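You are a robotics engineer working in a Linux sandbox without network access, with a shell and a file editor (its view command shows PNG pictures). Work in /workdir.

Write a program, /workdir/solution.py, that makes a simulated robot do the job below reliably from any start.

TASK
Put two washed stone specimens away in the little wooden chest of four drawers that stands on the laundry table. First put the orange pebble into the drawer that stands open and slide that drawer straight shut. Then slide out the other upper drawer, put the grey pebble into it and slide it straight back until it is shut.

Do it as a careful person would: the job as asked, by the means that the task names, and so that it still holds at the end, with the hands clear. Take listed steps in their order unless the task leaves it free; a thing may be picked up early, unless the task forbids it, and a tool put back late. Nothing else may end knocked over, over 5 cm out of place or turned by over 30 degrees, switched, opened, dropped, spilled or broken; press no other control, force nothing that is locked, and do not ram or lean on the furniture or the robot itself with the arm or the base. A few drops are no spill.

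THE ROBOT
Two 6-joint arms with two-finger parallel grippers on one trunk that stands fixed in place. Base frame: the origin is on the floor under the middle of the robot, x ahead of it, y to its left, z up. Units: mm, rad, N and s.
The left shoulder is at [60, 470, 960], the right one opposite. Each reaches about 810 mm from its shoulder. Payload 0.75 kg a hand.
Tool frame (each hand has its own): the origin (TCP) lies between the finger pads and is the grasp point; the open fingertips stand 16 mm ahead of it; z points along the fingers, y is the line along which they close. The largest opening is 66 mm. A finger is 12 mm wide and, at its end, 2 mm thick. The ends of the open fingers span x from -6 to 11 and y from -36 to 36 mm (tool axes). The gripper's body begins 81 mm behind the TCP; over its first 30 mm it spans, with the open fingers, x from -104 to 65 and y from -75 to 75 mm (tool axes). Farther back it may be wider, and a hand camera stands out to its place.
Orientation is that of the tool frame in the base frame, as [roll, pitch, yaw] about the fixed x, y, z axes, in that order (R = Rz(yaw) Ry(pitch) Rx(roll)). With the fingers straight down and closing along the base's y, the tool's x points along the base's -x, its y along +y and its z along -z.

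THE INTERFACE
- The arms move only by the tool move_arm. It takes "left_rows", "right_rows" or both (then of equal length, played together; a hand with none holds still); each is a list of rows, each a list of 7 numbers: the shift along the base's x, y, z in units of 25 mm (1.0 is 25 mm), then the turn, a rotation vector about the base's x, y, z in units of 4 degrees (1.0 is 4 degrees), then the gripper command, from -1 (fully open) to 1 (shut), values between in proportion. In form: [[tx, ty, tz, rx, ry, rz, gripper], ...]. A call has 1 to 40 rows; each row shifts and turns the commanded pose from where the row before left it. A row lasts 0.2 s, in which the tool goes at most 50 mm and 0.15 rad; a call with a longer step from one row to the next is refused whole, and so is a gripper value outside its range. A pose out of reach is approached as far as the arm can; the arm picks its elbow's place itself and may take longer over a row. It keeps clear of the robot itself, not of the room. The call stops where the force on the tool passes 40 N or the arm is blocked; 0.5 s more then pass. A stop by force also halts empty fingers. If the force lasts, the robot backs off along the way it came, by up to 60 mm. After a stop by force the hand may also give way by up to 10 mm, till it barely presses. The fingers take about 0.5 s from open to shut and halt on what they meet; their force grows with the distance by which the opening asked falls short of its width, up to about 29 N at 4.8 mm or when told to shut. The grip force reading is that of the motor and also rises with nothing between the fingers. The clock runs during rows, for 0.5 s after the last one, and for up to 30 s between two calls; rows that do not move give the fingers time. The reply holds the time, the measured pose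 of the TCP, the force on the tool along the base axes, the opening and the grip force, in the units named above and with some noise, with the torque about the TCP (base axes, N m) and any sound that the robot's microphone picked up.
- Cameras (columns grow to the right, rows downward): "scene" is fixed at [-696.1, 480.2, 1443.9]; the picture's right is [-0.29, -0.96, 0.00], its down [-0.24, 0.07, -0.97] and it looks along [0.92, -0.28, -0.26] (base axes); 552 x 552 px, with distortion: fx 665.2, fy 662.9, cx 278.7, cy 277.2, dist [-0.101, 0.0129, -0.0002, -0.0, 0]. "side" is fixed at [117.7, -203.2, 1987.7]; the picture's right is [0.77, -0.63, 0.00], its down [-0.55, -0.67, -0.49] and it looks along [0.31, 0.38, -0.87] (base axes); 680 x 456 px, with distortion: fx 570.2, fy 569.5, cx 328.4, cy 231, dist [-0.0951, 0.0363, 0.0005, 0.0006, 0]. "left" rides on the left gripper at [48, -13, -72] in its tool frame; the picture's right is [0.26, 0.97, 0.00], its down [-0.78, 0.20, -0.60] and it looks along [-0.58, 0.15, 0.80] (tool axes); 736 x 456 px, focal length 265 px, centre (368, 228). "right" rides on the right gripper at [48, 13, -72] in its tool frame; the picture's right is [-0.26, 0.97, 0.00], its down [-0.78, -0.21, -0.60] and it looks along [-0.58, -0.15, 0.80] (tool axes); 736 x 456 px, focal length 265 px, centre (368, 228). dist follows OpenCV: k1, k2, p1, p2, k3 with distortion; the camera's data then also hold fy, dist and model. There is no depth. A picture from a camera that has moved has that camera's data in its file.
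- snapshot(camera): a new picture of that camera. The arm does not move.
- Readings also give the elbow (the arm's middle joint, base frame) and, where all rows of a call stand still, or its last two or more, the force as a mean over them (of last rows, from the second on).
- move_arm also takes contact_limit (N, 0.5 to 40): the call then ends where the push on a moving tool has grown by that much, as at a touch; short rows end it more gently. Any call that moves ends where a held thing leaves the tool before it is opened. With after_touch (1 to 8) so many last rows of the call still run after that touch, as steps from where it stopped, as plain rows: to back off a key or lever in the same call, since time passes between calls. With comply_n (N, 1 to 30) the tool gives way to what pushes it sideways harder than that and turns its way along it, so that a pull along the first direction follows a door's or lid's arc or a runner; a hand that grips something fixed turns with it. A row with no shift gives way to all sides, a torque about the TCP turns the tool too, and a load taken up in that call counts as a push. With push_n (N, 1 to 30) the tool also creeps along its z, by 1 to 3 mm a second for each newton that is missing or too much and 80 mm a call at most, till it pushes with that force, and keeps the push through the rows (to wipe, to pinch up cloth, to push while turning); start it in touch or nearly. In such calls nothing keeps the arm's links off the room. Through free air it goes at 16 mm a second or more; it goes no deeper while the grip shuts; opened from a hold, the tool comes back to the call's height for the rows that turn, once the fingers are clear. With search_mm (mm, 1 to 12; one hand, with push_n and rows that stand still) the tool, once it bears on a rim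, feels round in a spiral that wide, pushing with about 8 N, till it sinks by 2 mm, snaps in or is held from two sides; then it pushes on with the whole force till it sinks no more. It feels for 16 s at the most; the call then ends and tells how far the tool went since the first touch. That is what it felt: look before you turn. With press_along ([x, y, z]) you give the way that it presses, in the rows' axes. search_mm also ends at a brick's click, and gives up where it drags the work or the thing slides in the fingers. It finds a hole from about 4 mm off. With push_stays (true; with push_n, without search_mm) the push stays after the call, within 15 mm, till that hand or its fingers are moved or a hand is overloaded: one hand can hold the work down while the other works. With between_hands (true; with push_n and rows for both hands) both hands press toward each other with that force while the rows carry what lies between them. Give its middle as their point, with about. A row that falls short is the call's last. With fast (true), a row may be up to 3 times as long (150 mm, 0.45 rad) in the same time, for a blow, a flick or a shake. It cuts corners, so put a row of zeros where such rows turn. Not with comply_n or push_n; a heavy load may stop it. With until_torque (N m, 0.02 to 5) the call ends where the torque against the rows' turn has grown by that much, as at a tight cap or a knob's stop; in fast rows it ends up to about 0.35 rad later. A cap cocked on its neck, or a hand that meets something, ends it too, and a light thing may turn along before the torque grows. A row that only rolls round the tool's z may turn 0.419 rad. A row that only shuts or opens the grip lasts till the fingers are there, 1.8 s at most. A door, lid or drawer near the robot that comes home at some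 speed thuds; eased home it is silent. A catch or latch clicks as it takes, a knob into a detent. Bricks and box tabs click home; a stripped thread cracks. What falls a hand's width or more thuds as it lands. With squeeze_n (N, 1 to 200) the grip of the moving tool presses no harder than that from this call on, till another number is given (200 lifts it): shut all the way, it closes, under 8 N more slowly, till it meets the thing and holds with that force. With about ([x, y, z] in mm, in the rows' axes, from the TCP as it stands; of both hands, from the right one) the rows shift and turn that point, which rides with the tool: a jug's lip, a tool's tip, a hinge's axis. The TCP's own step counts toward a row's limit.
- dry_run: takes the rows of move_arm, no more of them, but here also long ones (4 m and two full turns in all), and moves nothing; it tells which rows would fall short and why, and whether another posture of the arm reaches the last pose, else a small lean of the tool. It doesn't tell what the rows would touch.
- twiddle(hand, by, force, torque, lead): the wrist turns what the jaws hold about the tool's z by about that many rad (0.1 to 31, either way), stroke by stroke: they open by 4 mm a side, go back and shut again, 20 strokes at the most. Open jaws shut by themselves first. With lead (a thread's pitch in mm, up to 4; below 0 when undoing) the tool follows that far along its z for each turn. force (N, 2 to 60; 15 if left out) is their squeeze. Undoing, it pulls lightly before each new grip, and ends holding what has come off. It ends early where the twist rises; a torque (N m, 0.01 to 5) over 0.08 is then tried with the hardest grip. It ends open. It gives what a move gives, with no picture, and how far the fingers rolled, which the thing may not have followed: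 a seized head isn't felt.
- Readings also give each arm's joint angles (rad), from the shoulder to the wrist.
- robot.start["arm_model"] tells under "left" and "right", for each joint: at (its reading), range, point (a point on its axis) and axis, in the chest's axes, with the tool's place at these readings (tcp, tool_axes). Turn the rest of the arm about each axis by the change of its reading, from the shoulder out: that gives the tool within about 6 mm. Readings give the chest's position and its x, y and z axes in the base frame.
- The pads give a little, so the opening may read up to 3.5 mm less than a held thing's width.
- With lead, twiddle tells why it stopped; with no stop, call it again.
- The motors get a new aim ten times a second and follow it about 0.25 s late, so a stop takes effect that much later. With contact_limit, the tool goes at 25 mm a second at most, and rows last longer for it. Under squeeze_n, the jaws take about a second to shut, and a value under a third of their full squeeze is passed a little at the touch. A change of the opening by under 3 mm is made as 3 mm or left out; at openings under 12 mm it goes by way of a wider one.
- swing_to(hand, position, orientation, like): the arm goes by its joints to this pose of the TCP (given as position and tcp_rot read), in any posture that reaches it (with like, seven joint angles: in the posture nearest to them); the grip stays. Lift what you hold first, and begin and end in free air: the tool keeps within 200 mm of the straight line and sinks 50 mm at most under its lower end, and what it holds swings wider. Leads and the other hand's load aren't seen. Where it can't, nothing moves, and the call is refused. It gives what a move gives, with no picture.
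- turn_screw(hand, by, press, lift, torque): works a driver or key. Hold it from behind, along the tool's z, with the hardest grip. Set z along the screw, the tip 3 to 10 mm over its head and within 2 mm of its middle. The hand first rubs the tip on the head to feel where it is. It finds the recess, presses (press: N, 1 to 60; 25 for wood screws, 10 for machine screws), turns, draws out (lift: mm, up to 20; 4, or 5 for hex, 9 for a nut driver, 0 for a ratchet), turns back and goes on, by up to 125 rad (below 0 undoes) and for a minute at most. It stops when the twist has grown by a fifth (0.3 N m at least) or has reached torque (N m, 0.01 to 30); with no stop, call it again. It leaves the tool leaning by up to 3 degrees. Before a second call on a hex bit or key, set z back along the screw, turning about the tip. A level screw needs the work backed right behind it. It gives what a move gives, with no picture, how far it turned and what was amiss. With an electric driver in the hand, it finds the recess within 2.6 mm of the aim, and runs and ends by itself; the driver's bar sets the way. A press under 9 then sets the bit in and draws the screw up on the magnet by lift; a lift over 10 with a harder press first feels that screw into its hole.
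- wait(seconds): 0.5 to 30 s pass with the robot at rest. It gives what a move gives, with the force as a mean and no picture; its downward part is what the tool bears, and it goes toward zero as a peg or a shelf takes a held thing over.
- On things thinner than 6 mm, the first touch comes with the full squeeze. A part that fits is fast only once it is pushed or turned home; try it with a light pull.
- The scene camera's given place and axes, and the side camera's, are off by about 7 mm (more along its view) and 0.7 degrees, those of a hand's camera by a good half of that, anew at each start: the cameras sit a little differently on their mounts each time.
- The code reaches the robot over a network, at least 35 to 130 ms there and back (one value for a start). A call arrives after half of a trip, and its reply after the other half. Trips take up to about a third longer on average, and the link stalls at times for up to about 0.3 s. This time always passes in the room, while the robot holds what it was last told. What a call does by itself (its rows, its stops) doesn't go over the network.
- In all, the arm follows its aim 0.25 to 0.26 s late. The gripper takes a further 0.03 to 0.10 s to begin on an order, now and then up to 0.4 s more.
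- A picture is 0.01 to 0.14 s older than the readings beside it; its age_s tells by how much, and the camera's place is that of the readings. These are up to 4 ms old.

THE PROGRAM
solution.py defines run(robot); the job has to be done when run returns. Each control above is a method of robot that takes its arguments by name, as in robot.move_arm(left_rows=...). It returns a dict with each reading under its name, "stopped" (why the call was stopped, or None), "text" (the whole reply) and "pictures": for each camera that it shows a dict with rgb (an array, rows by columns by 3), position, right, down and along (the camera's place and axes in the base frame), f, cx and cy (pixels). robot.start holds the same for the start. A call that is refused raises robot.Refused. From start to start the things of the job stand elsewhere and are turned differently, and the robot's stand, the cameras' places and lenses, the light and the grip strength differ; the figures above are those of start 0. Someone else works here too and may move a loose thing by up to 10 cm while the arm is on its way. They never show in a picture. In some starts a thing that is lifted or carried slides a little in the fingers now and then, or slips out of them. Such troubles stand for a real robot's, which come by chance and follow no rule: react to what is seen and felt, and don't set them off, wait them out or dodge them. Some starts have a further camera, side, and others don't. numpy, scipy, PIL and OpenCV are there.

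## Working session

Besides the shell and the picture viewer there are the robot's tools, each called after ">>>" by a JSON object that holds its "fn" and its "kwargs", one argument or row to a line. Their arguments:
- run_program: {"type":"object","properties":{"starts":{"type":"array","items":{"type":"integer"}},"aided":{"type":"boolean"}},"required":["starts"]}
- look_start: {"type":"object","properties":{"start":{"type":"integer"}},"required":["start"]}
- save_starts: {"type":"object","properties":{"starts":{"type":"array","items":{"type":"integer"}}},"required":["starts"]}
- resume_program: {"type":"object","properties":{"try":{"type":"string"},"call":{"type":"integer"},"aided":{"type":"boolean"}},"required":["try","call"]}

Start 0 reads:
clock: 0.0
left_position: [270.7, 228.3, 1227.8]
left_tcp_rot: [3.136, -0.007, 3.14]
left_ft_force: [0.4, 0.0, -0.1]
left_torque: [-0.05, 0.0, 0.01]
left_grip_width: 65.9
left_gripper_force: 0.0
left_joint angles: [0.853, 0.054, 0.0, 0.909, 0.002, 2.187, 0.852]
left_elbow: [110.0, 413.3, 1256.0]
right_position: [300.4, -470.3, 1158.7]
right_tcp_rot: [3.14, -0.005, -3.14]
right_ft_force: [0.3, -0.5, 0.2]
right_torque: [0.0, -0.04, 0.01]
right_grip_width: 65.9
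right_gripper_force: 0.1
right_joint angles: [-0.002, -0.337, 0.0, 1.583, 0.002, 1.901, -0.003]
right_elbow: [16.9, -469.9, 1263.1]
chest position: [-0.1, 0.1, 960.0]
chest axes: [[1.0, 0.0, 0.0], [0.0, 1.0, 0.0], [0.0, 0.0, 1.0]]
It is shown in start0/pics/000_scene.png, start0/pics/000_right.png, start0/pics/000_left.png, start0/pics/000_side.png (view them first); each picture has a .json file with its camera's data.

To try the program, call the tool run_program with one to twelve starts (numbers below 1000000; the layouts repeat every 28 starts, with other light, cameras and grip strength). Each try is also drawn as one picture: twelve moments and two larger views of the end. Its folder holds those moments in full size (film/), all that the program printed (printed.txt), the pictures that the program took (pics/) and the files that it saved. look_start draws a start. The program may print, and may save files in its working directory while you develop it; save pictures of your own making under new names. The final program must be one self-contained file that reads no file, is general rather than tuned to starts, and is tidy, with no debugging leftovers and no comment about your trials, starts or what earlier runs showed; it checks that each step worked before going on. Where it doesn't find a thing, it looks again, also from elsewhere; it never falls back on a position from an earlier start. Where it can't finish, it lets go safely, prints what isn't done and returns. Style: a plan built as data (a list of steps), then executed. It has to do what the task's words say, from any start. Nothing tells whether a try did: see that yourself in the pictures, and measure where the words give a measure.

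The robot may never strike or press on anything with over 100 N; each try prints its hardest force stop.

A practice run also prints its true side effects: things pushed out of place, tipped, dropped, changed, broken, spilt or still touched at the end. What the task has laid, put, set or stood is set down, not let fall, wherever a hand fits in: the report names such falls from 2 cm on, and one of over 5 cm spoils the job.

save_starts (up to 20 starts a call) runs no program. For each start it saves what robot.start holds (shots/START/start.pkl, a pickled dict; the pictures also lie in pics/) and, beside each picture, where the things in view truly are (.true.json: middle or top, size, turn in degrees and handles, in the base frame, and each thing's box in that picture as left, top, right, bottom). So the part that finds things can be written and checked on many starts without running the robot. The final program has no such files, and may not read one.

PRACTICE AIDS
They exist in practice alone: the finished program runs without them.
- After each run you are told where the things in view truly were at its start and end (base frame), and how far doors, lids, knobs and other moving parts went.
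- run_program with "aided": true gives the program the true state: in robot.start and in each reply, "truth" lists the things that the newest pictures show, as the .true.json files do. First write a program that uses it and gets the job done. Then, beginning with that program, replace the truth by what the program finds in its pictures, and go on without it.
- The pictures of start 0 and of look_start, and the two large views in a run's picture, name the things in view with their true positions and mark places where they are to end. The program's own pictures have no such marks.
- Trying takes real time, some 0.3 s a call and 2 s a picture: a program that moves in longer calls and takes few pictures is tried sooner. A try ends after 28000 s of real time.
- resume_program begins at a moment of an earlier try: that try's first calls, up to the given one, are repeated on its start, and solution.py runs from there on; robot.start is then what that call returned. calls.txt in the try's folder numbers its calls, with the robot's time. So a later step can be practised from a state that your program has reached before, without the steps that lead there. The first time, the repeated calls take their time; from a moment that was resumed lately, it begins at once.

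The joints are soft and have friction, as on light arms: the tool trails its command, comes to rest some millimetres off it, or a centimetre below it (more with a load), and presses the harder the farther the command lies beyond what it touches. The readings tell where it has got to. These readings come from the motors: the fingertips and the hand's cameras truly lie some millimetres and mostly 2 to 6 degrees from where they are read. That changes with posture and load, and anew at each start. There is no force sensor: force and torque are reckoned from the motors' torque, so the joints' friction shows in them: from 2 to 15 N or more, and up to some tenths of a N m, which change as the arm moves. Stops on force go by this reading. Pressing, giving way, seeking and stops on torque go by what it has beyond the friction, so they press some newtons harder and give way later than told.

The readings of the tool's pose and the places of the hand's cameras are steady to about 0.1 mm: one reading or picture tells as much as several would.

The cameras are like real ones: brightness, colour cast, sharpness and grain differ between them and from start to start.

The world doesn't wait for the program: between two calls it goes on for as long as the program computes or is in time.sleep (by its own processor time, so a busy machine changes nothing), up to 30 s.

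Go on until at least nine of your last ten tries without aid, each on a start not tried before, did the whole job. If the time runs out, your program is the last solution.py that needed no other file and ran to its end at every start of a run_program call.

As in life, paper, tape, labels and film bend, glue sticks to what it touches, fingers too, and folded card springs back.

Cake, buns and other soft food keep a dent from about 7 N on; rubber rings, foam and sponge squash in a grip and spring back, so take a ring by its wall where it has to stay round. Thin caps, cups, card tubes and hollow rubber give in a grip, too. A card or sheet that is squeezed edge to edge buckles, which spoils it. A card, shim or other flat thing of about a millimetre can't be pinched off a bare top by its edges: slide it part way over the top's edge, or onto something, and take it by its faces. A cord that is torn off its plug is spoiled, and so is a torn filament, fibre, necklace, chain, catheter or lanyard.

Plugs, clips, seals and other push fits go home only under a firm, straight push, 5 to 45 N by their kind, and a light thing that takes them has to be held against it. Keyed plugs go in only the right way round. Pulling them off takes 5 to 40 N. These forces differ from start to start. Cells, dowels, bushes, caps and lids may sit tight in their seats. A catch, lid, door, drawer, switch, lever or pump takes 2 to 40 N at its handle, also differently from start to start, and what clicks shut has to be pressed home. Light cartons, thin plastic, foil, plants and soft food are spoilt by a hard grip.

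```bash
cd /workdir; ls -laR . | head -50; cat start0/pics/*.json; nproc; free -g; python3 -V; pip list 2>/dev/null
```

```text
.:
total 16
drwxr-xr-x  4 agent agent 4096 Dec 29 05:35 .
drwxr-xr-x 22 root  root  4096 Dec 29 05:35 ..
drwxr-xr-x  2 agent agent 4096 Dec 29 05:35 pics
drwxr-xr-x  3 agent agent 4096 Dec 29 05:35 start0

./pics:
total 8
drwxr-xr-x 2 agent agent 4096 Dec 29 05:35 .
drwxr-xr-x 4 agent agent 4096 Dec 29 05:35 ..

./start0:
total 12
drwxr-xr-x 3 agent agent 4096 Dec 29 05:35 .
drwxr-xr-x 4 agent agent 4096 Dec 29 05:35 ..
drwxr-xr-x 2 agent agent 4096 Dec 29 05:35 pics

./start0/pics:
total 1636
drwxr-xr-x 2 agent agent   4096 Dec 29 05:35 .
drwxr-xr-x 3 agent agent   4096 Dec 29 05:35 ..
-rw-r--r-- 1 agent agent    195 Jan  1  1970 000_left.json
-rw-r--r-- 1 agent agent 453484 Jan  1  1970 000_left.png
-rw-r--r-- 1 agent agent    198 Jan  1  1970 000_right.json
-rw-r--r-- 1 agent agent 343402 Jan  1  1970 000_right.png
-rw-r--r-- 1 agent agent    272 Jan  1  1970 000_scene.json
-rw-r--r-- 1 agent agent 459548 Jan  1  1970 000_scene.png
-rw-r--r-- 1 agent agent    275 Jan  1  1970 000_side.json
-rw-r--r-- 1 agent agent 387731 Jan  1  1970 000_side.png
{"position": [221.7, 215.3, 1299.9], "right": [-0.2552, 0.9669, 0.0074], "down": [0.7798, 0.2013, 0.5927], "along": [0.5716, 0.157, -0.8053], "f": 264.8, "cx": 368.0, "cy": 228.0, "age_s": 0.029}{"position": [252.0, -457.4, 1231.3], "right": [0.2536, 0.9673, -0.0004], "down": [0.7797, -0.2041, 0.5919], "along": [0.5725, -0.1504, -0.806], "f": 264.8, "cx": 368.0, "cy": 228.0, "age_s": 0.028}{"position": [-696.1, 480.2, 1443.9], "right": [-0.2932, -0.9561, 0.0], "down": [-0.2447, 0.075, -0.9667], "along": [0.9242, -0.2834, -0.256], "f": 665.2, "cx": 278.7, "cy": 277.2, "fy": 662.9, "dist": [-0.101, 0.0129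, -0.0002, -0.0, 0], "model": "radial", "age_s": 0.039}{"position": [117.7, -203.2, 1987.7], "right": [0.7749, -0.6321, 0.0], "down": [-0.5501, -0.6743, -0.4927], "along": [0.3115, 0.3818, -0.8702], "f": 570.2, "cx": 328.4, "cy": 231.0, "fy": 569.5, "dist": [-0.0951, 0.0363, 0.0005, 0.0006, 0], "model": "radial", "age_s": 0.043}2
               total        used        free      shared  buff/cache   available
Mem:               3           0           3           0           0           3
Swap:              0           0           0
Python 3.13.15
```

View /workdir/start0/pics/000_scene.png

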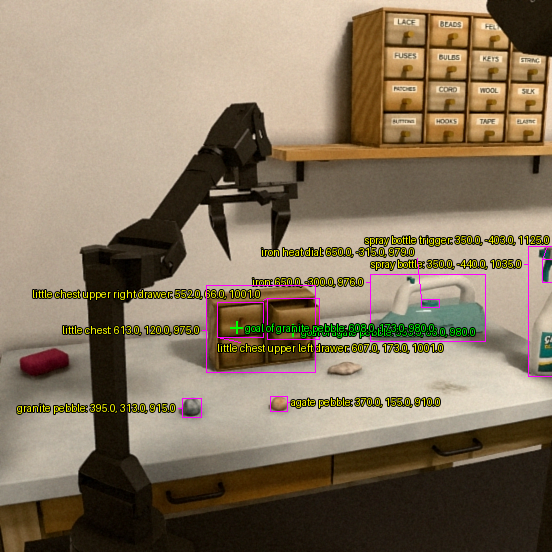

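View /workdir/start0/pics/000_left.png

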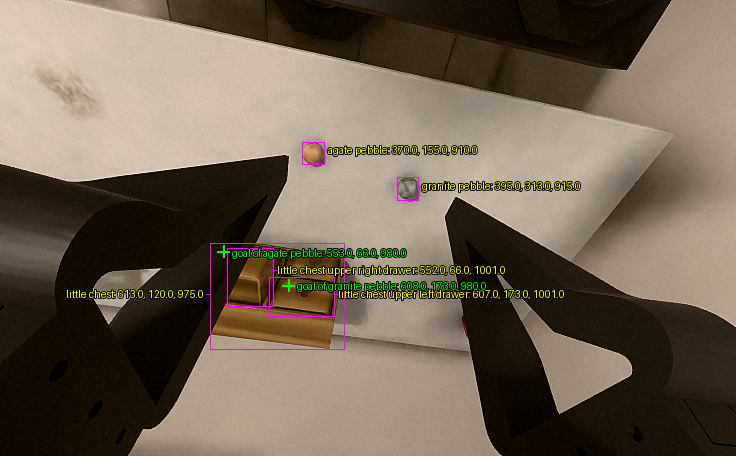

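View /workdir/start0/pics/000_right.png

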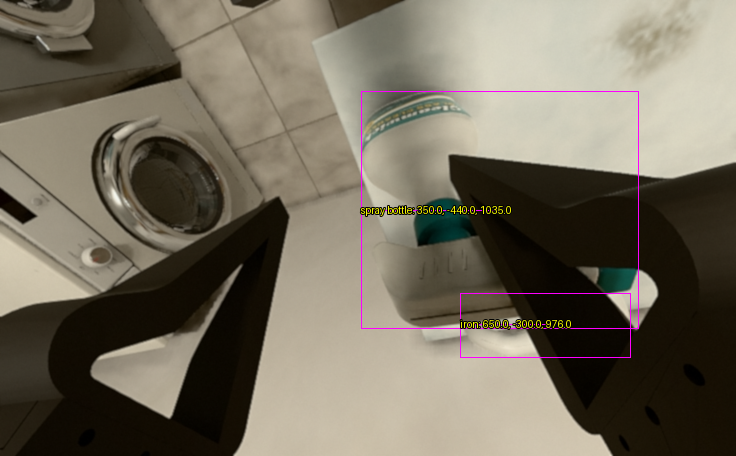

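View /workdir/start0/pics/000_side.png

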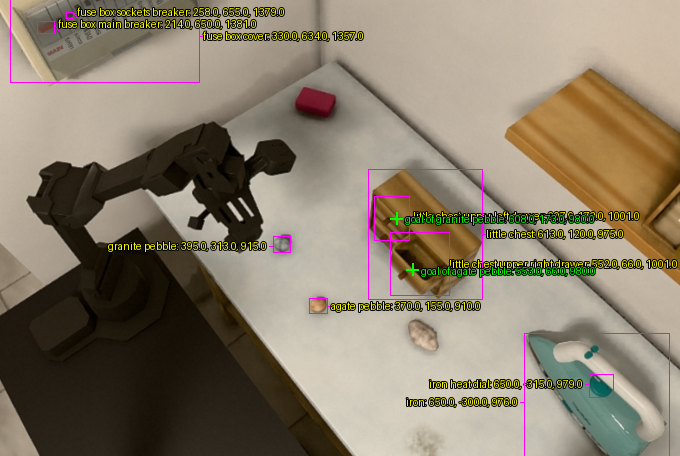

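>>> {"fn": "save_starts", "kwargs": {
  "starts": [0,1,2,3,4,5,6,7,8,9,10,11,12,13,14,15,16,17,18,19]
}}

```text
shots/0: start.pkl, pics/000_scene.true.json, pics/000_right.true.json, pics/000_left.true.json, pics/000_side.true.json
shots/1: start.pkl, pics/000_scene.true.json, pics/000_right.true.json, pics/000_left.true.json, pics/000_side.true.json
shots/2: start.pkl, pics/000_scene.true.json, pics/000_right.true.json, pics/000_left.true.json, pics/000_side.true.json
shots/3: start.pkl, pics/000_scene.true.json, pics/000_right.true.json, pics/000_left.true.json, pics/000_side.true.json
shots/4: start.pkl, pics/000_scene.true.json, pics/000_right.true.json, pics/000_left.true.json, pics/000_side.true.json
shots/5: start.pkl, pics/000_scene.true.json, pics/000_right.true.json, pics/000_left.true.json, pics/000_side.true.json
shots/6: start.pkl, pics/000_scene.true.json, pics/000_right.true.json, pics/000_left.true.json, pics/000_side.true.json
shots/7: start.pkl, pics/000_scene.true.json, pics/000_right.true.json, pics/000_left.true.json, pics/000_side.true.json
shots/8: start.pkl, pics/000_scene.true.json, pics/000_right.true.json, pics/000_left.true.json, pics/000_side.true.json
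shots/9: start.pkl, pics/000_scene.true.json, pics/000_right.true.json, pics/000_left.true.json, pics/000_side.true.json
shots/10: start.pkl, pics/000_scene.true.json, pics/000_right.true.json, pics/000_left.true.json, pics/000_side.true.json
shots/11: start.pkl, pics/000_scene.true.json, pics/000_right.true.json, pics/000_left.true.json, pics/000_side.true.json
shots/12: start.pkl, pics/000_scene.true.json, pics/000_right.true.json, pics/000_left.true.json, pics/000_side.true.json
shots/13: start.pkl, pics/000_scene.true.json, pics/000_right.true.json, pics/000_left.true.json, pics/000_side.true.json
shots/14: start.pkl, pics/000_scene.true.json, pics/000_right.true.json, pics/000_left.true.json, pics/000_side.true.json
shots/15: start.pkl, pics/000_scene.true.json, pics/000_right.true.json, pics/000_left.true.json, pics/000_side.true.json
shots/16: start.pkl, pics/000_scene.true.json, pics/000_right.true.json, pics/000_left.true.json, pics/000_side.true.json
shots/17: start.pkl, pics/000_scene.true.json, pics/000_right.true.json, pics/000_left.true.json, pics/000_side.true.json
shots/18: start.pkl, pics/000_scene.true.json, pics/000_right.true.json, pics/000_left.true.json, pics/000_side.true.json
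shots/19: start.pkl, pics/000_scene.true.json, pics/000_right.true.json, pics/000_left.true.json, pics/000_side.true.json
```

```bash
cd /workdir; ls shots/0 shots/0/pics; for f in shots/0/pics/*.true.json; do echo $f; cat $f; echo; done; python3 -c "
import pickle
d=pickle.load(open('shots/0/start.pkl','rb'))
for k,v in d.items():
    if k=='pictures':
        for c,p in v.items(): print(c,{a:(b if a!='rgb' else b.shape) for a,b in p.items()})
    else: print(k,':',v)
"; python3 -c "import cv2,scipy,numpy,PIL;print(cv2.__version__,scipy.__version__,numpy.__version__,PIL.__version__)"; python3 -c "import matplotlib" ; python3 -c "import sklearn"; python3 -c "import torch"; which gcc g++
```

```text
shots/0:
pics
start.pkl

shots/0/pics:
000_left.json
000_left.png
000_left.true.json
000_right.json
000_right.png
000_right.true.json
000_scene.json
000_scene.png
000_scene.true.json
000_side.json
000_side.png
000_side.true.json
shots/0/pics/000_left.true.json
{"time_s": 0.0, "things": [{"name": "agate pebble", "centre": [370.0, 155.0, 910.0], "size": [37.0, 32.0, 20.0], "yaw": 155.0, "tilt": 0, "foot_top_z": [900.0, 920.0], "box": [302, 142, 324, 164]}, {"name": "upper right drawer of the little chest", "top": [553.0, 66.0, 980.0], "size": [84.0, 64.0], "yaw": -90.0}, {"name": "little chest upper right drawer", "centre": [552.0, 66.0, 1001.0], "handles": [[505.0, 66.0, 1011.0]], "moves": "slides", "axis": [-1.0, 0.0, 0.0], "now": 55.0, "shut_open": [0.0, 55.0], "box": [227, 248, 273, 306]}, {"name": "little chest upper left drawer", "centre": [607.0, 173.0, 1001.0], "handles": [[560.0, 173.0, 1011.0]], "moves": "slides", "axis": [-1.0, 0.0, 0.0], "now": 0.0, "shut_open": [0.0, 55.0], "box": [269, 277, 334, 316]}, {"name": "granite pebble", "centre": [395.0, 313.0, 915.0], "size":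 [36.0, 35.0, 29.0], "yaw": -36.0, "tilt": 0, "foot_top_z": [900.0, 929.0], "box": [397, 177, 418, 200]}, {"name": "upper left drawer of the little chest", "top": [608.0, 173.0, 980.0], "size": [84.0, 64.0], "yaw": -90.0}, {"name": "spray bottle trigger", "centre": [350.0, -403.0, 1125.0], "handles": [[350.0, -396.0, 1120.0]], "moves": "turns", "axis": [-1.0, 0.0, 0.0], "pivot": [350.0, -407.0, 1148.0], "now": -0.0, "shut_open": [0.0, 20.0]}, {"name": "spray bottle", "centre": [350.0, -440.0, 1035.0], "size": [111.0, 58.0, 270.0], "yaw": -90.0, "tilt": 0, "foot_top_z": [900.0, 1170.0]}, {"name": "iron heat dial", "centre": [650.0, -315.0, 979.0], "handles": [[650.0, -315.0, 980.0]], "moves": "turns", "axis": [0.0, 0.0, -1.0], "pivot": [650.0, -315.0, 974.0], "now": 0.0, "shut_open": [0.0, 270.0]}, {"name": "fuse box cover", "centre": [330.0, 634.0, 1357.0], "handles": [[330.0, 620.0, 1295.0]], "moves": "turns", "axis": [-1.0, 0.0, 0.0], "pivot": [330.0, 672.0, 1423.0], "now": -0.0, "shut_open": [0.0, 100.0]}, {"name": "iron", "centre": [650.0, -300.0, 976.0], "size": [280.0, 115.0, 151.0], "yaw": -90.0, "tilt": 0, "foot_top_z": [900.0, 1051.0], "handles": [[650.0, -310.0, 1029.0]]}, {"name": "little chest", "centre": [613.0, 120.0, 975.0], "size": [220.0, 85.0, 150.0], "yaw": -90.0, "tilt": 0, "foot_top_z": [900.0, 1050.0], "box": [210, 243, 344, 349]}, {"name": "fuse box main breaker", "centre": [214.0, 650.0, 1381.0], "handles": [[214.0, 642.0, 1385.0]], "moves": "turns", "axis": [-1.0, 0.0, 0.0], "pivot": [214.0, 666.0, 1372.0], "now": 28.0, "shut_open": [-28.0, 28.0]}, {"name": "fuse box sockets breaker", "centre": [258.0, 655.0, 1379.0], "handles": [[258.0, 651.0, 1380.0]], "moves": "turns", "axis": [-1.0, 0.0, 0.0], "pivot": [258.0, 666.0, 1372.0], "now": 28.0, "shut_open":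 [-28.0, 28.0]}]}
shots/0/pics/000_right.true.json
{"time_s": 0.0, "things": [{"name": "agate pebble", "centre": [370.0, 155.0, 910.0], "size": [37.0, 32.0, 20.0], "yaw": 155.0, "tilt": 0, "foot_top_z": [900.0, 920.0]}, {"name": "upper right drawer of the little chest", "top": [553.0, 66.0, 980.0], "size": [84.0, 64.0], "yaw": -90.0}, {"name": "little chest upper right drawer", "centre": [552.0, 66.0, 1001.0], "handles": [[505.0, 66.0, 1011.0]], "moves": "slides", "axis": [-1.0, 0.0, 0.0], "now": 55.0, "shut_open": [0.0, 55.0]}, {"name": "little chest upper left drawer", "centre": [607.0, 173.0, 1001.0], "handles": [[560.0, 173.0, 1011.0]], "moves": "slides", "axis": [-1.0, 0.0, 0.0], "now": 0.0, "shut_open": [0.0, 55.0]}, {"name": "granite pebble", "centre": [395.0, 313.0, 915.0], "size": [36.0, 35.0, 29.0], "yaw": -36.0, "tilt": 0, "foot_top_z": [900.0, 929.0]}, {"name": "upper left drawer of the little chest", "top": [608.0, 173.0, 980.0], "size": [84.0, 64.0], "yaw": -90.0}, {"name": "spray bottle trigger", "centre": [350.0, -403.0, 1125.0], "handles": [[350.0, -396.0, 1120.0]], "moves": "turns", "axis": [-1.0, 0.0, 0.0], "pivot": [350.0, -407.0, 1148.0], "now": -0.0, "shut_open": [0.0, 20.0]}, {"name": "spray bottle", "centre": [350.0, -440.0, 1035.0], "size": [111.0, 58.0, 270.0], "yaw": -90.0, "tilt": 0, "foot_top_z": [900.0, 1170.0], "box": [361, 91, 638, 328]}, {"name": "iron heat dial", "centre": [650.0, -315.0, 979.0], "handles": [[650.0, -315.0, 980.0]], "moves": "turns", "axis": [0.0, 0.0, -1.0], "pivot": [650.0, -315.0, 974.0], "now": 0.0, "shut_open": [0.0, 270.0]}, {"name": "fuse box cover", "centre": [330.0, 634.0, 1357.0], "handles": [[330.0, 620.0, 1295.0]], "moves": "turns", "axis": [-1.0, 0.0, 0.0], "pivot": [330.0, 672.0, 1423.0], "now": -0.0, "shut_open":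 [0.0, 100.0]}, {"name": "iron", "centre": [650.0, -300.0, 976.0], "size": [280.0, 115.0, 151.0], "yaw": -90.0, "tilt": 0, "foot_top_z": [900.0, 1051.0], "handles": [[650.0, -310.0, 1029.0]], "box": [460, 293, 630, 357]}, {"name": "little chest", "centre": [613.0, 120.0, 975.0], "size": [220.0, 85.0, 150.0], "yaw": -90.0, "tilt": 0, "foot_top_z": [900.0, 1050.0]}, {"name": "fuse box main breaker", "centre": [214.0, 650.0, 1381.0], "handles": [[214.0, 642.0, 1385.0]], "moves": "turns", "axis": [-1.0, 0.0, 0.0], "pivot": [214.0, 666.0, 1372.0], "now": 28.0, "shut_open": [-28.0, 28.0]}, {"name": "fuse box sockets breaker", "centre": [258.0, 655.0, 1379.0], "handles": [[258.0, 651.0, 1380.0]], "moves": "turns", "axis": [-1.0, 0.0, 0.0], "pivot": [258.0, 666.0, 1372.0], "now": 28.0, "shut_open": [-28.0, 28.0]}]}
shots/0/pics/000_scene.true.json
{"time_s": 0.0, "things": [{"name": "agate pebble", "centre": [370.0, 155.0, 910.0], "size": [37.0, 32.0, 20.0], "yaw": 155.0, "tilt": 0, "foot_top_z": [900.0, 920.0], "box": [270, 396, 287, 411]}, {"name": "upper right drawer of the little chest", "top": [553.0, 66.0, 980.0], "size": [84.0, 64.0], "yaw": -90.0}, {"name": "little chest upper right drawer", "centre": [552.0, 66.0, 1001.0], "handles": [[505.0, 66.0, 1011.0]], "moves": "slides", "axis": [-1.0, 0.0, 0.0], "now": 55.0, "shut_open": [0.0, 55.0], "box": [267, 298, 319, 339]}, {"name": "little chest upper left drawer", "centre": [607.0, 173.0, 1001.0], "handles": [[560.0, 173.0, 1011.0]], "moves": "slides", "axis": [-1.0, 0.0, 0.0], "now": 0.0, "shut_open": [0.0, 55.0], "box": [217, 302, 263, 337]}, {"name": "granite pebble", "centre": [395.0, 313.0, 915.0], "size": [36.0, 35.0, 29.0], "yaw": -36.0, "tilt": 0, "foot_top_z": [900.0, 929.0], "box": [182, 398, 201, 417]}, {"name":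 "upper left drawer of the little chest", "top": [608.0, 173.0, 980.0], "size": [84.0, 64.0], "yaw": -90.0}, {"name": "spray bottle trigger", "centre": [350.0, -403.0, 1125.0], "handles": [[350.0, -396.0, 1120.0]], "moves": "turns", "axis": [-1.0, 0.0, 0.0], "pivot": [350.0, -407.0, 1148.0], "now": -0.0, "shut_open": [0.0, 20.0], "box": [542, 259, 553, 282]}, {"name": "spray bottle", "centre": [350.0, -440.0, 1035.0], "size": [111.0, 58.0, 270.0], "yaw": -90.0, "tilt": 0, "foot_top_z": [900.0, 1170.0], "box": [528, 246, 564, 376]}, {"name": "iron heat dial", "centre": [650.0, -315.0, 979.0], "handles": [[650.0, -315.0, 980.0]], "moves": "turns", "axis": [0.0, 0.0, -1.0], "pivot": [650.0, -315.0, 974.0], "now": 0.0, "shut_open": [0.0, 270.0], "box": [421, 299, 439, 307]}, {"name": "fuse box cover", "centre": [330.0, 634.0, 1357.0], "handles": [[330.0, 620.0, 1295.0]], "moves": "turns", "axis": [-1.0, 0.0, 0.0], "pivot": [330.0, 672.0, 1423.0], "now": -0.0, "shut_open": [0.0, 100.0]}, {"name": "iron", "centre": [650.0, -300.0, 976.0], "size": [280.0, 115.0, 151.0], "yaw": -90.0, "tilt": 0, "foot_top_z": [900.0, 1051.0], "handles": [[650.0, -310.0, 1029.0]], "box": [370, 274, 485, 341]}, {"name": "little chest", "centre": [613.0, 120.0, 975.0], "size": [220.0, 85.0, 150.0], "yaw": -90.0, "tilt": 0, "foot_top_z": [900.0, 1050.0], "box": [206, 285, 315, 372]}, {"name": "fuse box main breaker", "centre": [214.0, 650.0, 1381.0], "handles": [[214.0, 642.0, 1385.0]], "moves": "turns", "axis": [-1.0, 0.0, 0.0], "pivot": [214.0, 666.0, 1372.0], "now": 28.0, "shut_open": [-28.0, 28.0]}, {"name": "fuse box sockets breaker", "centre": [258.0, 655.0, 1379.0], "handles": [[258.0, 651.0, 1380.0]], "moves": "turns", "axis": [-1.0, 0.0, 0.0], "pivot": [258.0, 666.0, 1372.0], "now": 28.0, "shut_open":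 [-28.0, 28.0]}]}
shots/0/pics/000_side.true.json
{"time_s": 0.0, "things": [{"name": "agate pebble", "centre": [370.0, 155.0, 910.0], "size": [37.0, 32.0, 20.0], "yaw": 155.0, "tilt": 0, "foot_top_z": [900.0, 920.0], "box": [309, 298, 327, 313]}, {"name": "upper right drawer of the little chest", "top": [553.0, 66.0, 980.0], "size": [84.0, 64.0], "yaw": -90.0}, {"name": "little chest upper right drawer", "centre": [552.0, 66.0, 1001.0], "handles": [[505.0, 66.0, 1011.0]], "moves": "slides", "axis": [-1.0, 0.0, 0.0], "now": 55.0, "shut_open": [0.0, 55.0], "box": [390, 232, 449, 295]}, {"name": "little chest upper left drawer", "centre": [607.0, 173.0, 1001.0], "handles": [[560.0, 173.0, 1011.0]], "moves": "slides", "axis": [-1.0, 0.0, 0.0], "now": 0.0, "shut_open": [0.0, 55.0], "box": [374, 196, 409, 240]}, {"name": "granite pebble", "centre": [395.0, 313.0, 915.0], "size": [36.0, 35.0, 29.0], "yaw": -36.0, "tilt": 0, "foot_top_z": [900.0, 929.0], "box": [273, 236, 290, 252]}, {"name": "upper left drawer of the little chest", "top": [608.0, 173.0, 980.0], "size": [84.0, 64.0], "yaw": -90.0}, {"name": "spray bottle trigger", "centre": [350.0, -403.0, 1125.0], "handles": [[350.0, -396.0, 1120.0]], "moves": "turns", "axis": [-1.0, 0.0, 0.0], "pivot": [350.0, -407.0, 1148.0], "now": -0.0, "shut_open": [0.0, 20.0]}, {"name": "spray bottle", "centre": [350.0, -440.0, 1035.0], "size": [111.0, 58.0, 270.0], "yaw": -90.0, "tilt": 0, "foot_top_z": [900.0, 1170.0]}, {"name": "iron heat dial", "centre": [650.0, -315.0, 979.0], "handles": [[650.0, -315.0, 980.0]], "moves": "turns", "axis": [0.0, 0.0, -1.0], "pivot": [650.0, -315.0, 974.0], "now": 0.0, "shut_open": [0.0, 270.0], "box": [589, 374, 613, 397]}, {"name": "fuse box cover", "centre": [330.0, 634.0, 1357.0], "handles": [[330.0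, 620.0, 1295.0]], "moves": "turns", "axis": [-1.0, 0.0, 0.0], "pivot": [330.0, 672.0, 1423.0], "now": -0.0, "shut_open": [0.0, 100.0], "box": [10, -10, 199, 82]}, {"name": "iron", "centre": [650.0, -300.0, 976.0], "size": [280.0, 115.0, 151.0], "yaw": -90.0, "tilt": 0, "foot_top_z": [900.0, 1051.0], "handles": [[650.0, -310.0, 1029.0]], "box": [524, 333, 669, 469]}, {"name": "little chest", "centre": [613.0, 120.0, 975.0], "size": [220.0, 85.0, 150.0], "yaw": -90.0, "tilt": 0, "foot_top_z": [900.0, 1050.0], "box": [368, 169, 482, 299]}, {"name": "fuse box main breaker", "centre": [214.0, 650.0, 1381.0], "handles": [[214.0, 642.0, 1385.0]], "moves": "turns", "axis": [-1.0, 0.0, 0.0], "pivot": [214.0, 666.0, 1372.0], "now": 28.0, "shut_open": [-28.0, 28.0], "box": [37, 21, 54, 33]}, {"name": "fuse box sockets breaker", "centre": [258.0, 655.0, 1379.0], "handles": [[258.0, 651.0, 1380.0]], "moves": "turns", "axis": [-1.0, 0.0, 0.0], "pivot": [258.0, 666.0, 1372.0], "now": 28.0, "shut_open": [-28.0, 28.0], "box": [66, 12, 73, 18]}]}
stopped : None
text : clock: 0.0
left_position: [270.7, 228.3, 1227.8]
left_tcp_rot: [3.136, -0.007, 3.14]
left_ft_force: [0.4, 0.0, -0.1]
left_torque: [-0.05, 0.0, 0.01]
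left_grip_width: 65.9
left_gripper_force: 0.0
left_joint angles: [0.853, 0.054, 0.0, 0.909, 0.002, 2.187, 0.852]
left_elbow: [110.0, 413.3, 1256.0]
right_position: [300.4, -470.3, 1158.7]
right_tcp_rot: [3.14, -0.005, -3.14]
right_ft_force: [0.3, -0.5, 0.2]
right_torque: [0.0, -0.04, 0.01]
right_grip_width: 65.9
right_gripper_force: 0.1
right_joint angles: [-0.002, -0.337, 0.0, 1.583, 0.002, 1.901, -0.003]
right_elbow: [16.9, -469.9, 1263.1]
chest position: [-0.1, 0.1, 960.0]
chest axes: [[1.0, 0.0, 0.0], [0.0, 1.0, 0.0], [0.0, 0.0, 1.0]]
clock : 0.0
left_position : [270.7, 228.3, 1227.8]
left_tcp_rot : [3.136, -0.007, 3.14]
left_ft_force : [0.4, 0.0, -0.1]
left_torque : [-0.05, 0.0, 0.01]
left_grip_width : 65.9
left_gripper_force : 0.0
left_joint angles : [0.853, 0.054, 0.0, 0.909, 0.002, 2.187, 0.852]
left_elbow : [110.0, 413.3, 1256.0]
right_position : [300.4, -470.3, 1158.7]
right_tcp_rot : [3.14, -0.005, -3.14]
right_ft_force : [0.3, -0.5, 0.2]
right_torque : [0.0, -0.04, 0.01]
right_grip_width : 65.9
right_gripper_force : 0.1
right_joint angles : [-0.002, -0.337, 0.0, 1.583, 0.002, 1.901, -0.003]
right_elbow : [16.9, -469.9, 1263.1]
chest position : [-0.1, 0.1, 960.0]
chest axes : [[1.0, 0.0, 0.0], [0.0, 1.0, 0.0], [0.0, 0.0, 1.0]]
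scene {'position': array([-696.1,  480.2, 1443.9]), 'right': array([-0.2932, -0.9561,  0.    ]), 'down': array([-0.2447,  0.075 , -0.9667]), 'along': array([ 0.9242, -0.2834, -0.256 ]), 'f': 665.2, 'cx': 278.7, 'cy': 277.2, 'fy': 662.9, 'dist': array([-0.101 ,  0.0129, -0.0002, -0.    ,  0.    ]), 'model': 'radial', 'age_s': 0.039, 'rgb': (552, 552, 3)}
right {'position': array([ 252. , -457.4, 1231.3]), 'right': array([ 2.536e-01,  9.673e-01, -4.000e-04]), 'down': array([ 0.7797, -0.2041,  0.5919]), 'along': array([ 0.5725, -0.1504, -0.806 ]), 'f': 264.8, 'cx': 368.0, 'cy': 228.0, 'age_s': 0.028, 'rgb': (456, 736, 3)}
left {'position': array([ 221.7,  215.3, 1299.9]), 'right': array([-0.2552,  0.9669,  0.0074]), 'down': array([0.7798, 0.2013, 0.5927]), 'along': array([ 0.5716,  0.157 , -0.8053]), 'f': 264.8, 'cx': 368.0, 'cy': 228.0, 'age_s': 0.029, 'rgb': (456, 736, 3)}
side {'position': array([ 117.7, -203.2, 1987.7]), 'right': array([ 0.7749, -0.6321,  0.    ]), 'down': array([-0.5501, -0.6743, -0.4927]), 'along': array([ 0.3115,  0.3818, -0.8702]), 'f': 570.2, 'cx': 328.4, 'cy': 231.0, 'fy': 569.5, 'dist': array([-0.0951,  0.0363,  0.0005,  0.0006,  0.    ]), 'model': 'radial', 'age_s': 0.043, 'rgb': (456, 680, 3)}
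arm_model : {'left': {'at': [0.85259, 0.0548, 0.0, 0.90844, 0.00192, 2.18742, 0.85102], 'range': [[-3.05433, 3.05433], [-1.81514, 1.22173], [0.0, 0.0], [0.03491, 3.10669], [-3.05433, 3.05433], [-1.8326, 2.19911], [-3.05433, 3.05433]], 'point': [[60.0, 470.0, -48.0], [60.0, 470.0, 0.0], [60.0, 470.0, 0.0], [109.9, 412.8, 296.3], [218.0, 289.2, 410.4], [272.0, 227.4, 467.5], [271.3, 228.0, 362.8]], 'axis': [[0.0, 0.0, -1.0], [0.753, 0.658, 0.0], [0.0, 0.0, 0.0], [0.753, 0.658, 0.0], [-0.5403, 0.6183, -0.5708], [0.7537, 0.6572, -0.0015], [0.0072, -0.0059, 1.0]], 'slides': [False, False, False, False, False, False, False], 'tcp': [270.7, 228.5, 267.8], 'tool_axes': [[-1.0, 0.0019, 0.0064], [0.002, 1.0, 0.0059], [-0.0064, 0.0059, -1.0]]}, 'right': {'at': [-0.00244, -0.33632, 0.0, 1.58336, 0.0014, 1.90119, -0.00419], 'range': [[-3.05433, 3.05433], [-1.81514, 1.22173], [0.0, 0.0], [0.03491, 3.10669], [-3.05433, 3.05433], [-1.8326, 2.19911], [-3.05433, 3.05433]], 'point': [[60.0, -470.0, -48.1], [60.0, -470.0, 0.0], [60.0, -470.0, 0.0], [17.2, -469.9, 302.8], [206.8, -470.4, 366.5], [301.6, -470.6, 398.3], [300.9, -470.4, 293.6]], 'axis': [[0.0, 0.0, 1.0], [0.0024, 1.0, 0.0], [0.0, 0.0, 0.0], [0.0024, 1.0, 0.0], [0.948, -0.0023, 0.3182], [0.002, 1.0, 0.0013], [-0.0065, 0.0013, -1.0]], 'slides': [False, False, False, False, False, False, False], 'tcp': [300.4, -470.3, 198.6], 'tool_axes': [[-1.0, -0.0015, 0.0057], [-0.0015, 1.0, 0.0013], [-0.0057, 0.0013, -1.0]]}}
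4.12.0 1.16.1 2.3.5 12.3.0Traceback (most recent call last):
  File "<string>", line 1, in <module>
    import matplotlib
ModuleNotFoundError: No module named 'matplotlib'
Traceback (most recent call last):
  File "<string>", line 1, in <module>
    import sklearn
ModuleNotFoundError: No module named 'sklearn'
Traceback (most recent call last):
  File "<string>", line 1, in <module>
    import torch
ModuleNotFoundError: No module named 'torch'
which: no gcc in (/usr/local/sbin:/usr/local/bin:/usr/sbin:/usr/bin:/sbin:/bin)
which: no g++ in (/usr/local/sbin:/usr/local/bin:/usr/sbin:/usr/bin:/sbin:/bin)
```

>>> {"fn": "save_starts", "kwargs": {
  "starts": [20,21,22,23,24,25,26,27,28,29,30,31,32,33,34,35,36,37,38,39]
}}

```text
shots/20: start.pkl, pics/000_scene.true.json, pics/000_right.true.json, pics/000_left.true.json, pics/000_side.true.json
shots/21: start.pkl, pics/000_scene.true.json, pics/000_right.true.json, pics/000_left.true.json, pics/000_side.true.json
shots/22: start.pkl, pics/000_scene.true.json, pics/000_right.true.json, pics/000_left.true.json, pics/000_side.true.json
shots/23: start.pkl, pics/000_scene.true.json, pics/000_right.true.json, pics/000_left.true.json, pics/000_side.true.json
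shots/24: start.pkl, pics/000_scene.true.json, pics/000_right.true.json, pics/000_left.true.json, pics/000_side.true.json
shots/25: start.pkl, pics/000_scene.true.json, pics/000_right.true.json, pics/000_left.true.json, pics/000_side.true.json
shots/26: start.pkl, pics/000_scene.true.json, pics/000_right.true.json, pics/000_left.true.json, pics/000_side.true.json
shots/27: start.pkl, pics/000_scene.true.json, pics/000_right.true.json, pics/000_left.true.json, pics/000_side.true.json
shots/28: start.pkl, pics/000_scene.true.json, pics/000_right.true.json, pics/000_left.true.json, pics/000_side.true.json
shots/29: start.pkl, pics/000_scene.true.json, pics/000_right.true.json, pics/000_left.true.json, pics/000_side.true.json
shots/30: start.pkl, pics/000_scene.true.json, pics/000_right.true.json, pics/000_left.true.json, pics/000_side.true.json
shots/31: start.pkl, pics/000_scene.true.json, pics/000_right.true.json, pics/000_left.true.json, pics/000_side.true.json
shots/32: start.pkl, pics/000_scene.true.json, pics/000_right.true.json, pics/000_left.true.json, pics/000_side.true.json
shots/33: start.pkl, pics/000_scene.true.json, pics/000_right.true.json, pics/000_left.true.json, pics/000_side.true.json
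shots/34: start.pkl, pics/000_scene.true.json, pics/000_right.true.json, pics/000_left.true.json, pics/000_side.true.json
shots/35: start.pkl, pics/000_scene.true.json, pics/000_right.true.json, pics/000_left.true.json, pics/000_side.true.json
shots/36: start.pkl, pics/000_scene.true.json, pics/000_right.true.json, pics/000_left.true.json, pics/000_side.true.json
shots/37: start.pkl, pics/000_scene.true.json, pics/000_right.true.json, pics/000_left.true.json, pics/000_side.true.json
shots/38: start.pkl, pics/000_scene.true.json, pics/000_right.true.json, pics/000_left.true.json, pics/000_side.true.json
shots/39: start.pkl, pics/000_scene.true.json, pics/000_right.true.json, pics/000_left.true.json, pics/000_side.true.json
```

```bash
cd /workdir; mkdir -p dev; cat > dev/summ.py <<'E'
import pickle,json,sys,glob,numpy as np
for s in range(40):
    d=pickle.load(open(f'shots/{s}/start.pkl','rb'))
    T=json.load(open(f'shots/{s}/pics/000_scene.true.json'))['things']
    t={x['name']:x for x in T}
    c=t['little chest']
    ul=t['little chest upper left drawer'];ur=t['little chest upper right drawer']
    a=t['agate pebble'];g=t['granite pebble']
    print(s,'side' if 'side' in d['pictures'] else '----','ch',c['centre'],c['size'],c['yaw'],'L',ul['now'],ul['shut_open'][1],'R',ur['now'],'A',a['centre'],a['size'],'G',g['centre'],g['size'])
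    print('      L',d['left_position'],d['left_tcp_rot'],'R',d['right_position'],d['chest position'],np.round(d['pictures']['scene']['position']), [n for n in t if 'chest' not in n and 'pebble' not in n and 'fuse' not in n and 'dial' not in n and 'trigger' not in n])
E
python3 dev/summ.py
```

```text
0 side ch [613.0, 120.0, 975.0] [220.0, 85.0, 150.0] -90.0 L 0.0 55.0 R 55.0 A [370.0, 155.0, 910.0] [37.0, 32.0, 20.0] G [395.0, 313.0, 915.0] [36.0, 35.0, 29.0]
      L [270.7, 228.3, 1227.8] [3.136, -0.007, 3.14] R [300.4, -470.3, 1158.7] [-0.1, 0.1, 960.0] [-696.  480. 1444.] ['spray bottle', 'iron']Traceback (most recent call last):
  File "/workdir/dev/summ.py", line 6, in <module>
    c=t['little chest']
      ~^^^^^^^^^^^^^^^^
KeyError: 'little chest'
```

```bash
cd /workdir; python3 - <<'E'
import json
for s in range(8):
    T=json.load(open(f'shots/{s}/pics/000_scene.true.json'))['things']
    print(s,[x['name'] for x in T])
E
```

```text
0 ['agate pebble', 'upper right drawer of the little chest', 'little chest upper right drawer', 'little chest upper left drawer', 'granite pebble', 'upper left drawer of the little chest', 'spray bottle trigger', 'spray bottle', 'iron heat dial', 'fuse box cover', 'iron', 'little chest', 'fuse box main breaker', 'fuse box sockets breaker']
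1 ['agate pebble', 'upper right drawer of the little chest', 'little chest upper right drawer', 'little chest upper left drawer', 'granite pebble', 'spray bottle trigger', 'spray bottle', 'fuse box cover', 'fuse box main breaker', 'iron heat dial', 'iron']
2 ['agate pebble', 'upper right drawer of the little chest', 'little chest upper right drawer', 'little chest upper left drawer', 'granite pebble', 'upper left drawer of the little chest', 'spray bottle trigger', 'spray bottle', 'laundry table left drawer', 'iron heat dial', 'mussel shell', 'iron']
3 ['agate pebble', 'upper right drawer of the little chest', 'little chest upper right drawer', 'little chest upper left drawer', 'granite pebble', 'upper left drawer of the little chest', 'spray bottle trigger', 'spray bottle', 'fuse box cover', 'fuse box sockets breaker', 'fuse box lights breaker', 'fuse box main breaker', 'mussel shell', 'iron']
4 ['agate pebble', 'upper right drawer of the little chest', 'little chest upper right drawer', 'little chest upper left drawer', 'granite pebble', 'upper left drawer of the little chest', 'spray bottle trigger', 'spray bottle', 'fuse box cover', 'little chest', 'little chest lower left drawer', 'iron heat dial', 'mussel shell']
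5 ['agate pebble', 'upper right drawer of the little chest', 'little chest upper right drawer', 'little chest upper left drawer', 'granite pebble', 'spray bottle trigger', 'spray bottle', 'fuse box cover', 'fuse box oven breaker', 'mussel shell', 'iron heat dial', 'iron']
6 ['agate pebble', 'upper right drawer of the little chest', 'little chest upper right drawer', 'little chest upper left drawer', 'granite pebble', 'upper left drawer of the little chest', 'spray bottle trigger', 'spray bottle', 'little chest', 'iron heat dial', 'little chest lower left drawer']
7 ['agate pebble', 'upper right drawer of the little chest', 'little chest upper right drawer', 'little chest upper left drawer', 'granite pebble', 'upper left drawer of the little chest', 'spray bottle trigger', 'spray bottle', 'fuse box cover', 'fuse box oven breaker', 'laundry table left drawer', 'iron heat dial', 'mussel shell', 'iron']
```

```bash
cd /workdir; cat > dev/common.py <<'E'
import pickle,json,glob,numpy as np
def load(s): return pickle.load(open(f'/workdir/shots/{s}/start.pkl','rb'))
def truth(s):
    t={}
    for f in glob.glob(f'/workdir/shots/{s}/pics/*.true.json'):
        for x in json.load(open(f))['things']: t.setdefault(x['name'],x)
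    return t
E
cat > dev/summ.py <<'E'
from common import *
def I(v): return [int(x) for x in v]
for s in range(40):
    d=load(s); t=truth(s)
    c=t.get('little chest')
    ul=t['little chest upper left drawer'];ur=t['little chest upper right drawer']
    a=t['agate pebble'];g=t['granite pebble']
    ax=ul['axis']
    print(s,'S' if 'side' in d['pictures'] else '-',(I(c['centre']),I(c['size'])) if c else '', 'hL',I(ul['handles'][0]),ul['now'],'hR',I(ur['handles'][0]),ur['now'],ur['shut_open'][1],round(np.degrees(np.arctan2(-ax[1],-ax[0]))),'A',I(a['centre']),I(a['size']),'G',I(g['centre']),I(g['size']), 'tops',[ (I(v['size']),v['top'][2]) for k,v in t.items() if 'top' in v][:1])
E
python3 dev/summ.py
```

```text
0 S ([613, 120, 975], [220, 85, 150]) hL [560, 173, 1011] 0.0 hR [505, 66, 1011] 55.0 55.0 0 A [370, 155, 910] [37, 32, 20] G [395, 313, 915] [36, 35, 29] tops [([84, 64], 980.0)]
1 S  hL [560, 123, 1011] 0.0 hR [505, 16, 1011] 55.0 55.0 0 A [369, 18, 910] [37, 32, 20] G [358, 186, 915] [36, 35, 29] tops [([84, 64], 980.0)]
2 S  hL [560, 173, 1011] 0.0 hR [505, 66, 1011] 55.0 55.0 0 A [428, 90, 910] [37, 32, 20] G [282, 307, 915] [36, 35, 29] tops [([84, 64], 980.0)]
3 S  hL [560, 173, 1011] 0.0 hR [505, 66, 1011] 55.0 55.0 0 A [387, 4, 910] [37, 32, 20] G [362, 232, 915] [36, 35, 29] tops [([84, 64], 980.0)]
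4 S ([613, 170, 975], [220, 85, 150]) hL [560, 223, 1011] 0.0 hR [505, 116, 1011] 55.0 55.0 0 A [304, -62, 910] [37, 32, 20] G [336, 302, 915] [36, 35, 29] tops [([84, 64], 980.0)]
5 S  hL [560, 123, 1011] 0.0 hR [505, 16, 1011] 55.0 55.0 0 A [271, -139, 910] [37, 32, 20] G [325, 302, 915] [36, 35, 29] tops [([84, 64], 980.0)]
6 S ([613, 170, 975], [220, 85, 150]) hL [560, 223, 1011] 0.0 hR [505, 116, 1011] 55.0 55.0 0 A [276, 73, 910] [37, 32, 20] G [439, 293, 915] [36, 35, 29] tops [([84, 64], 980.0)]
7 S  hL [560, 173, 1011] 0.0 hR [505, 66, 1011] 55.0 55.0 0 A [510, -97, 910] [37, 32, 20] G [401, 330, 915] [36, 35, 29] tops [([84, 64], 980.0)]
8 S  hL [560, 123, 1011] 0.0 hR [505, 16, 1011] 55.0 55.0 0 A [441, -20, 910] [37, 32, 20] G [356, 67, 915] [36, 35, 29] tops [([84, 64], 980.0)]
9 S  hL [610, 173, 1011] 0.0 hR [555, 66, 1011] 55.0 55.0 0 A [395, 56, 910] [37, 32, 20] G [436, 220, 915] [36, 35, 29] tops [([84, 64], 980.0)]
10 S ([613, 120, 975], [220, 85, 150]) hL [560, 173, 1011] 0.0 hR [505, 66, 1011] 55.0 55.0 0 A [366, -41, 910] [37, 32, 20] G [423, 448, 915] [36, 35, 29] tops [([84, 64], 980.0)]
11 S  hL [560, 123, 1011] 0.0 hR [505, 16, 1011] 55.0 55.0 0 A [326, 27, 910] [37, 32, 20] G [531, 367, 915] [36, 35, 29] tops [([84, 64], 980.0)]
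12 S  hL [560, 173, 1011] 0.0 hR [505, 66, 1011] 55.0 55.0 0 A [448, 46, 910] [37, 32, 20] G [421, 336, 915] [36, 35, 29] tops [([84, 64], 980.0)]
13 S  hL [610, 273, 1011] 0.0 hR [555, 166, 1011] 55.0 55.0 0 A [361, -184, 910] [37, 32, 20] G [541, 250, 915] [36, 35, 29] tops [([84, 64], 980.0)]
14 S  hL [560, 123, 1011] 0.0 hR [505, 16, 1011] 55.0 55.0 0 A [289, -184, 910] [37, 32, 20] G [443, 167, 915] [36, 35, 29] tops [([84, 64], 980.0)]
15 S  hL [560, 123, 1011] 0.0 hR [505, 16, 1011] 55.0 55.0 0 A [475, -195, 910] [37, 32, 20] G [336, -23, 915] [36, 35, 29] tops [([84, 64], 980.0)]
16 S ([613, 170, 975], [220, 85, 150]) hL [560, 223, 1011] 0.0 hR [505, 116, 1011] 55.0 55.0 0 A [270, -66, 910] [37, 32, 20] G [342, 200, 915] [36, 35, 29] tops [([84, 64], 980.0)]
17 S  hL [560, 123, 1011] 0.0 hR [505, 16, 1011] 55.0 55.0 0 A [403, -55, 910] [37, 32, 20] G [315, 186, 915] [36, 35, 29] tops [([84, 64], 980.0)]
18 S ([613, 170, 975], [220, 85, 150]) hL [560, 223, 1011] 0.0 hR [505, 116, 1011] 55.0 55.0 0 A [457, -50, 910] [37, 32, 20] G [484, 213, 915] [36, 35, 29] tops [([84, 64], 980.0)]
19 S  hL [610, 173, 1011] 0.0 hR [555, 66, 1011] 55.0 55.0 0 A [463, -144, 910] [37, 32, 20] G [431, 149, 915] [36, 35, 29] tops [([84, 64], 980.0)]
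20 S  hL [560, 123, 1011] 0.0 hR [505, 16, 1011] 55.0 55.0 0 A [327, -164, 910] [37, 32, 20] G [488, 226, 915] [36, 35, 29] tops [([84, 64], 980.0)]
21 S  hL [610, 73, 1011] 0.0 hR [555, -34, 1011] 55.0 55.0 0 A [365, 9, 910] [37, 32, 20] G [450, 123, 915] [36, 35, 29] tops [([84, 64], 980.0)]
22 S ([613, 120, 975], [220, 85, 150]) hL [560, 173, 1011] 0.0 hR [505, 66, 1011] 55.0 55.0 0 A [397, -7, 910] [37, 32, 20] G [454, 157, 915] [36, 35, 29] tops [([84, 64], 980.0)]
23 S  hL [560, 123, 1011] 0.0 hR [505, 16, 1011] 55.0 55.0 0 A [340, -31, 910] [37, 32, 20] G [313, 263, 915] [36, 35, 29] tops [([84, 64], 980.0)]
24 S ([613, 170, 975], [220, 85, 150]) hL [560, 223, 1011] 0.0 hR [505, 116, 1011] 55.0 55.0 0 A [506, 114, 910] [37, 32, 20] G [316, 309, 915] [36, 35, 29] tops [([84, 64], 980.0)]
25 S  hL [560, 123, 1011] 0.0 hR [505, 16, 1011] 55.0 55.0 0 A [416, 35, 910] [37, 32, 20] G [498, 339, 915] [36, 35, 29] tops [([84, 64], 980.0)]
26 S  hL [560, 123, 1011] 0.0 hR [505, 16, 1011] 55.0 55.0 0 A [368, -41, 910] [37, 32, 20] G [369, 173, 915] [36, 35, 29] tops [([84, 64], 980.0)]
27 S  hL [560, 123, 1011] 0.0 hR [505, 16, 1011] 55.0 55.0 0 A [272, -86, 910] [37, 32, 20] G [272, 237, 915] [36, 35, 29] tops [([84, 64], 980.0)]
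28 S ([613, 120, 975], [220, 85, 150]) hL [560, 173, 1011] 0.0 hR [505, 66, 1011] 55.0 55.0 0 A [370, 155, 910] [37, 32, 20] G [395, 313, 915] [36, 35, 29] tops [([84, 64], 980.0)]
29 S  hL [560, 123, 1011] 0.0 hR [505, 16, 1011] 55.0 55.0 0 A [369, 18, 910] [37, 32, 20] G [358, 186, 915] [36, 35, 29] tops [([84, 64], 980.0)]
30 S  hL [560, 173, 1011] 0.0 hR [505, 66, 1011] 55.0 55.0 0 A [428, 90, 910] [37, 32, 20] G [282, 307, 915] [36, 35, 29] tops [([84, 64], 980.0)]
31 S  hL [560, 173, 1011] 0.0 hR [505, 66, 1011] 55.0 55.0 0 A [387, 4, 910] [37, 32, 20] G [362, 232, 915] [36, 35, 29] tops [([84, 64], 980.0)]
32 S ([613, 170, 975], [220, 85, 150]) hL [560, 223, 1011] 0.0 hR [505, 116, 1011] 55.0 55.0 0 A [304, -62, 910] [37, 32, 20] G [336, 302, 915] [36, 35, 29] tops [([84, 64], 980.0)]
33 S  hL [560, 123, 1011] 0.0 hR [505, 16, 1011] 55.0 55.0 0 A [271, -139, 910] [37, 32, 20] G [325, 302, 915] [36, 35, 29] tops [([84, 64], 980.0)]
34 S ([613, 170, 975], [220, 85, 150]) hL [560, 223, 1011] 0.0 hR [505, 116, 1011] 55.0 55.0 0 A [276, 73, 910] [37, 32, 20] G [439, 293, 915] [36, 35, 29] tops [([84, 64], 980.0)]
35 S  hL [560, 173, 1011] 0.0 hR [505, 66, 1011] 55.0 55.0 0 A [510, -97, 910] [37, 32, 20] G [401, 330, 915] [36, 35, 29] tops [([84, 64], 980.0)]
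36 S  hL [560, 123, 1011] 0.0 hR [505, 16, 1011] 55.0 55.0 0 A [441, -20, 910] [37, 32, 20] G [356, 67, 915] [36, 35, 29] tops [([84, 64], 980.0)]
37 S  hL [610, 173, 1011] 0.0 hR [555, 66, 1011] 55.0 55.0 0 A [395, 56, 910] [37, 32, 20] G [436, 220, 915] [36, 35, 29] tops [([84, 64], 980.0)]
38 S  hL [560, 173, 1011] 0.0 hR [505, 66, 1011] 55.0 55.0 0 A [366, -41, 910] [37, 32, 20] G [423, 448, 915] [36, 35, 29] tops [([84, 64], 980.0)]
39 S  hL [560, 123, 1011] 0.0 hR [505, 16, 1011] 55.0 55.0 0 A [326, 27, 910] [37, 32, 20] G [531, 367, 915] [36, 35, 29] tops [([84, 64], 980.0)]
```

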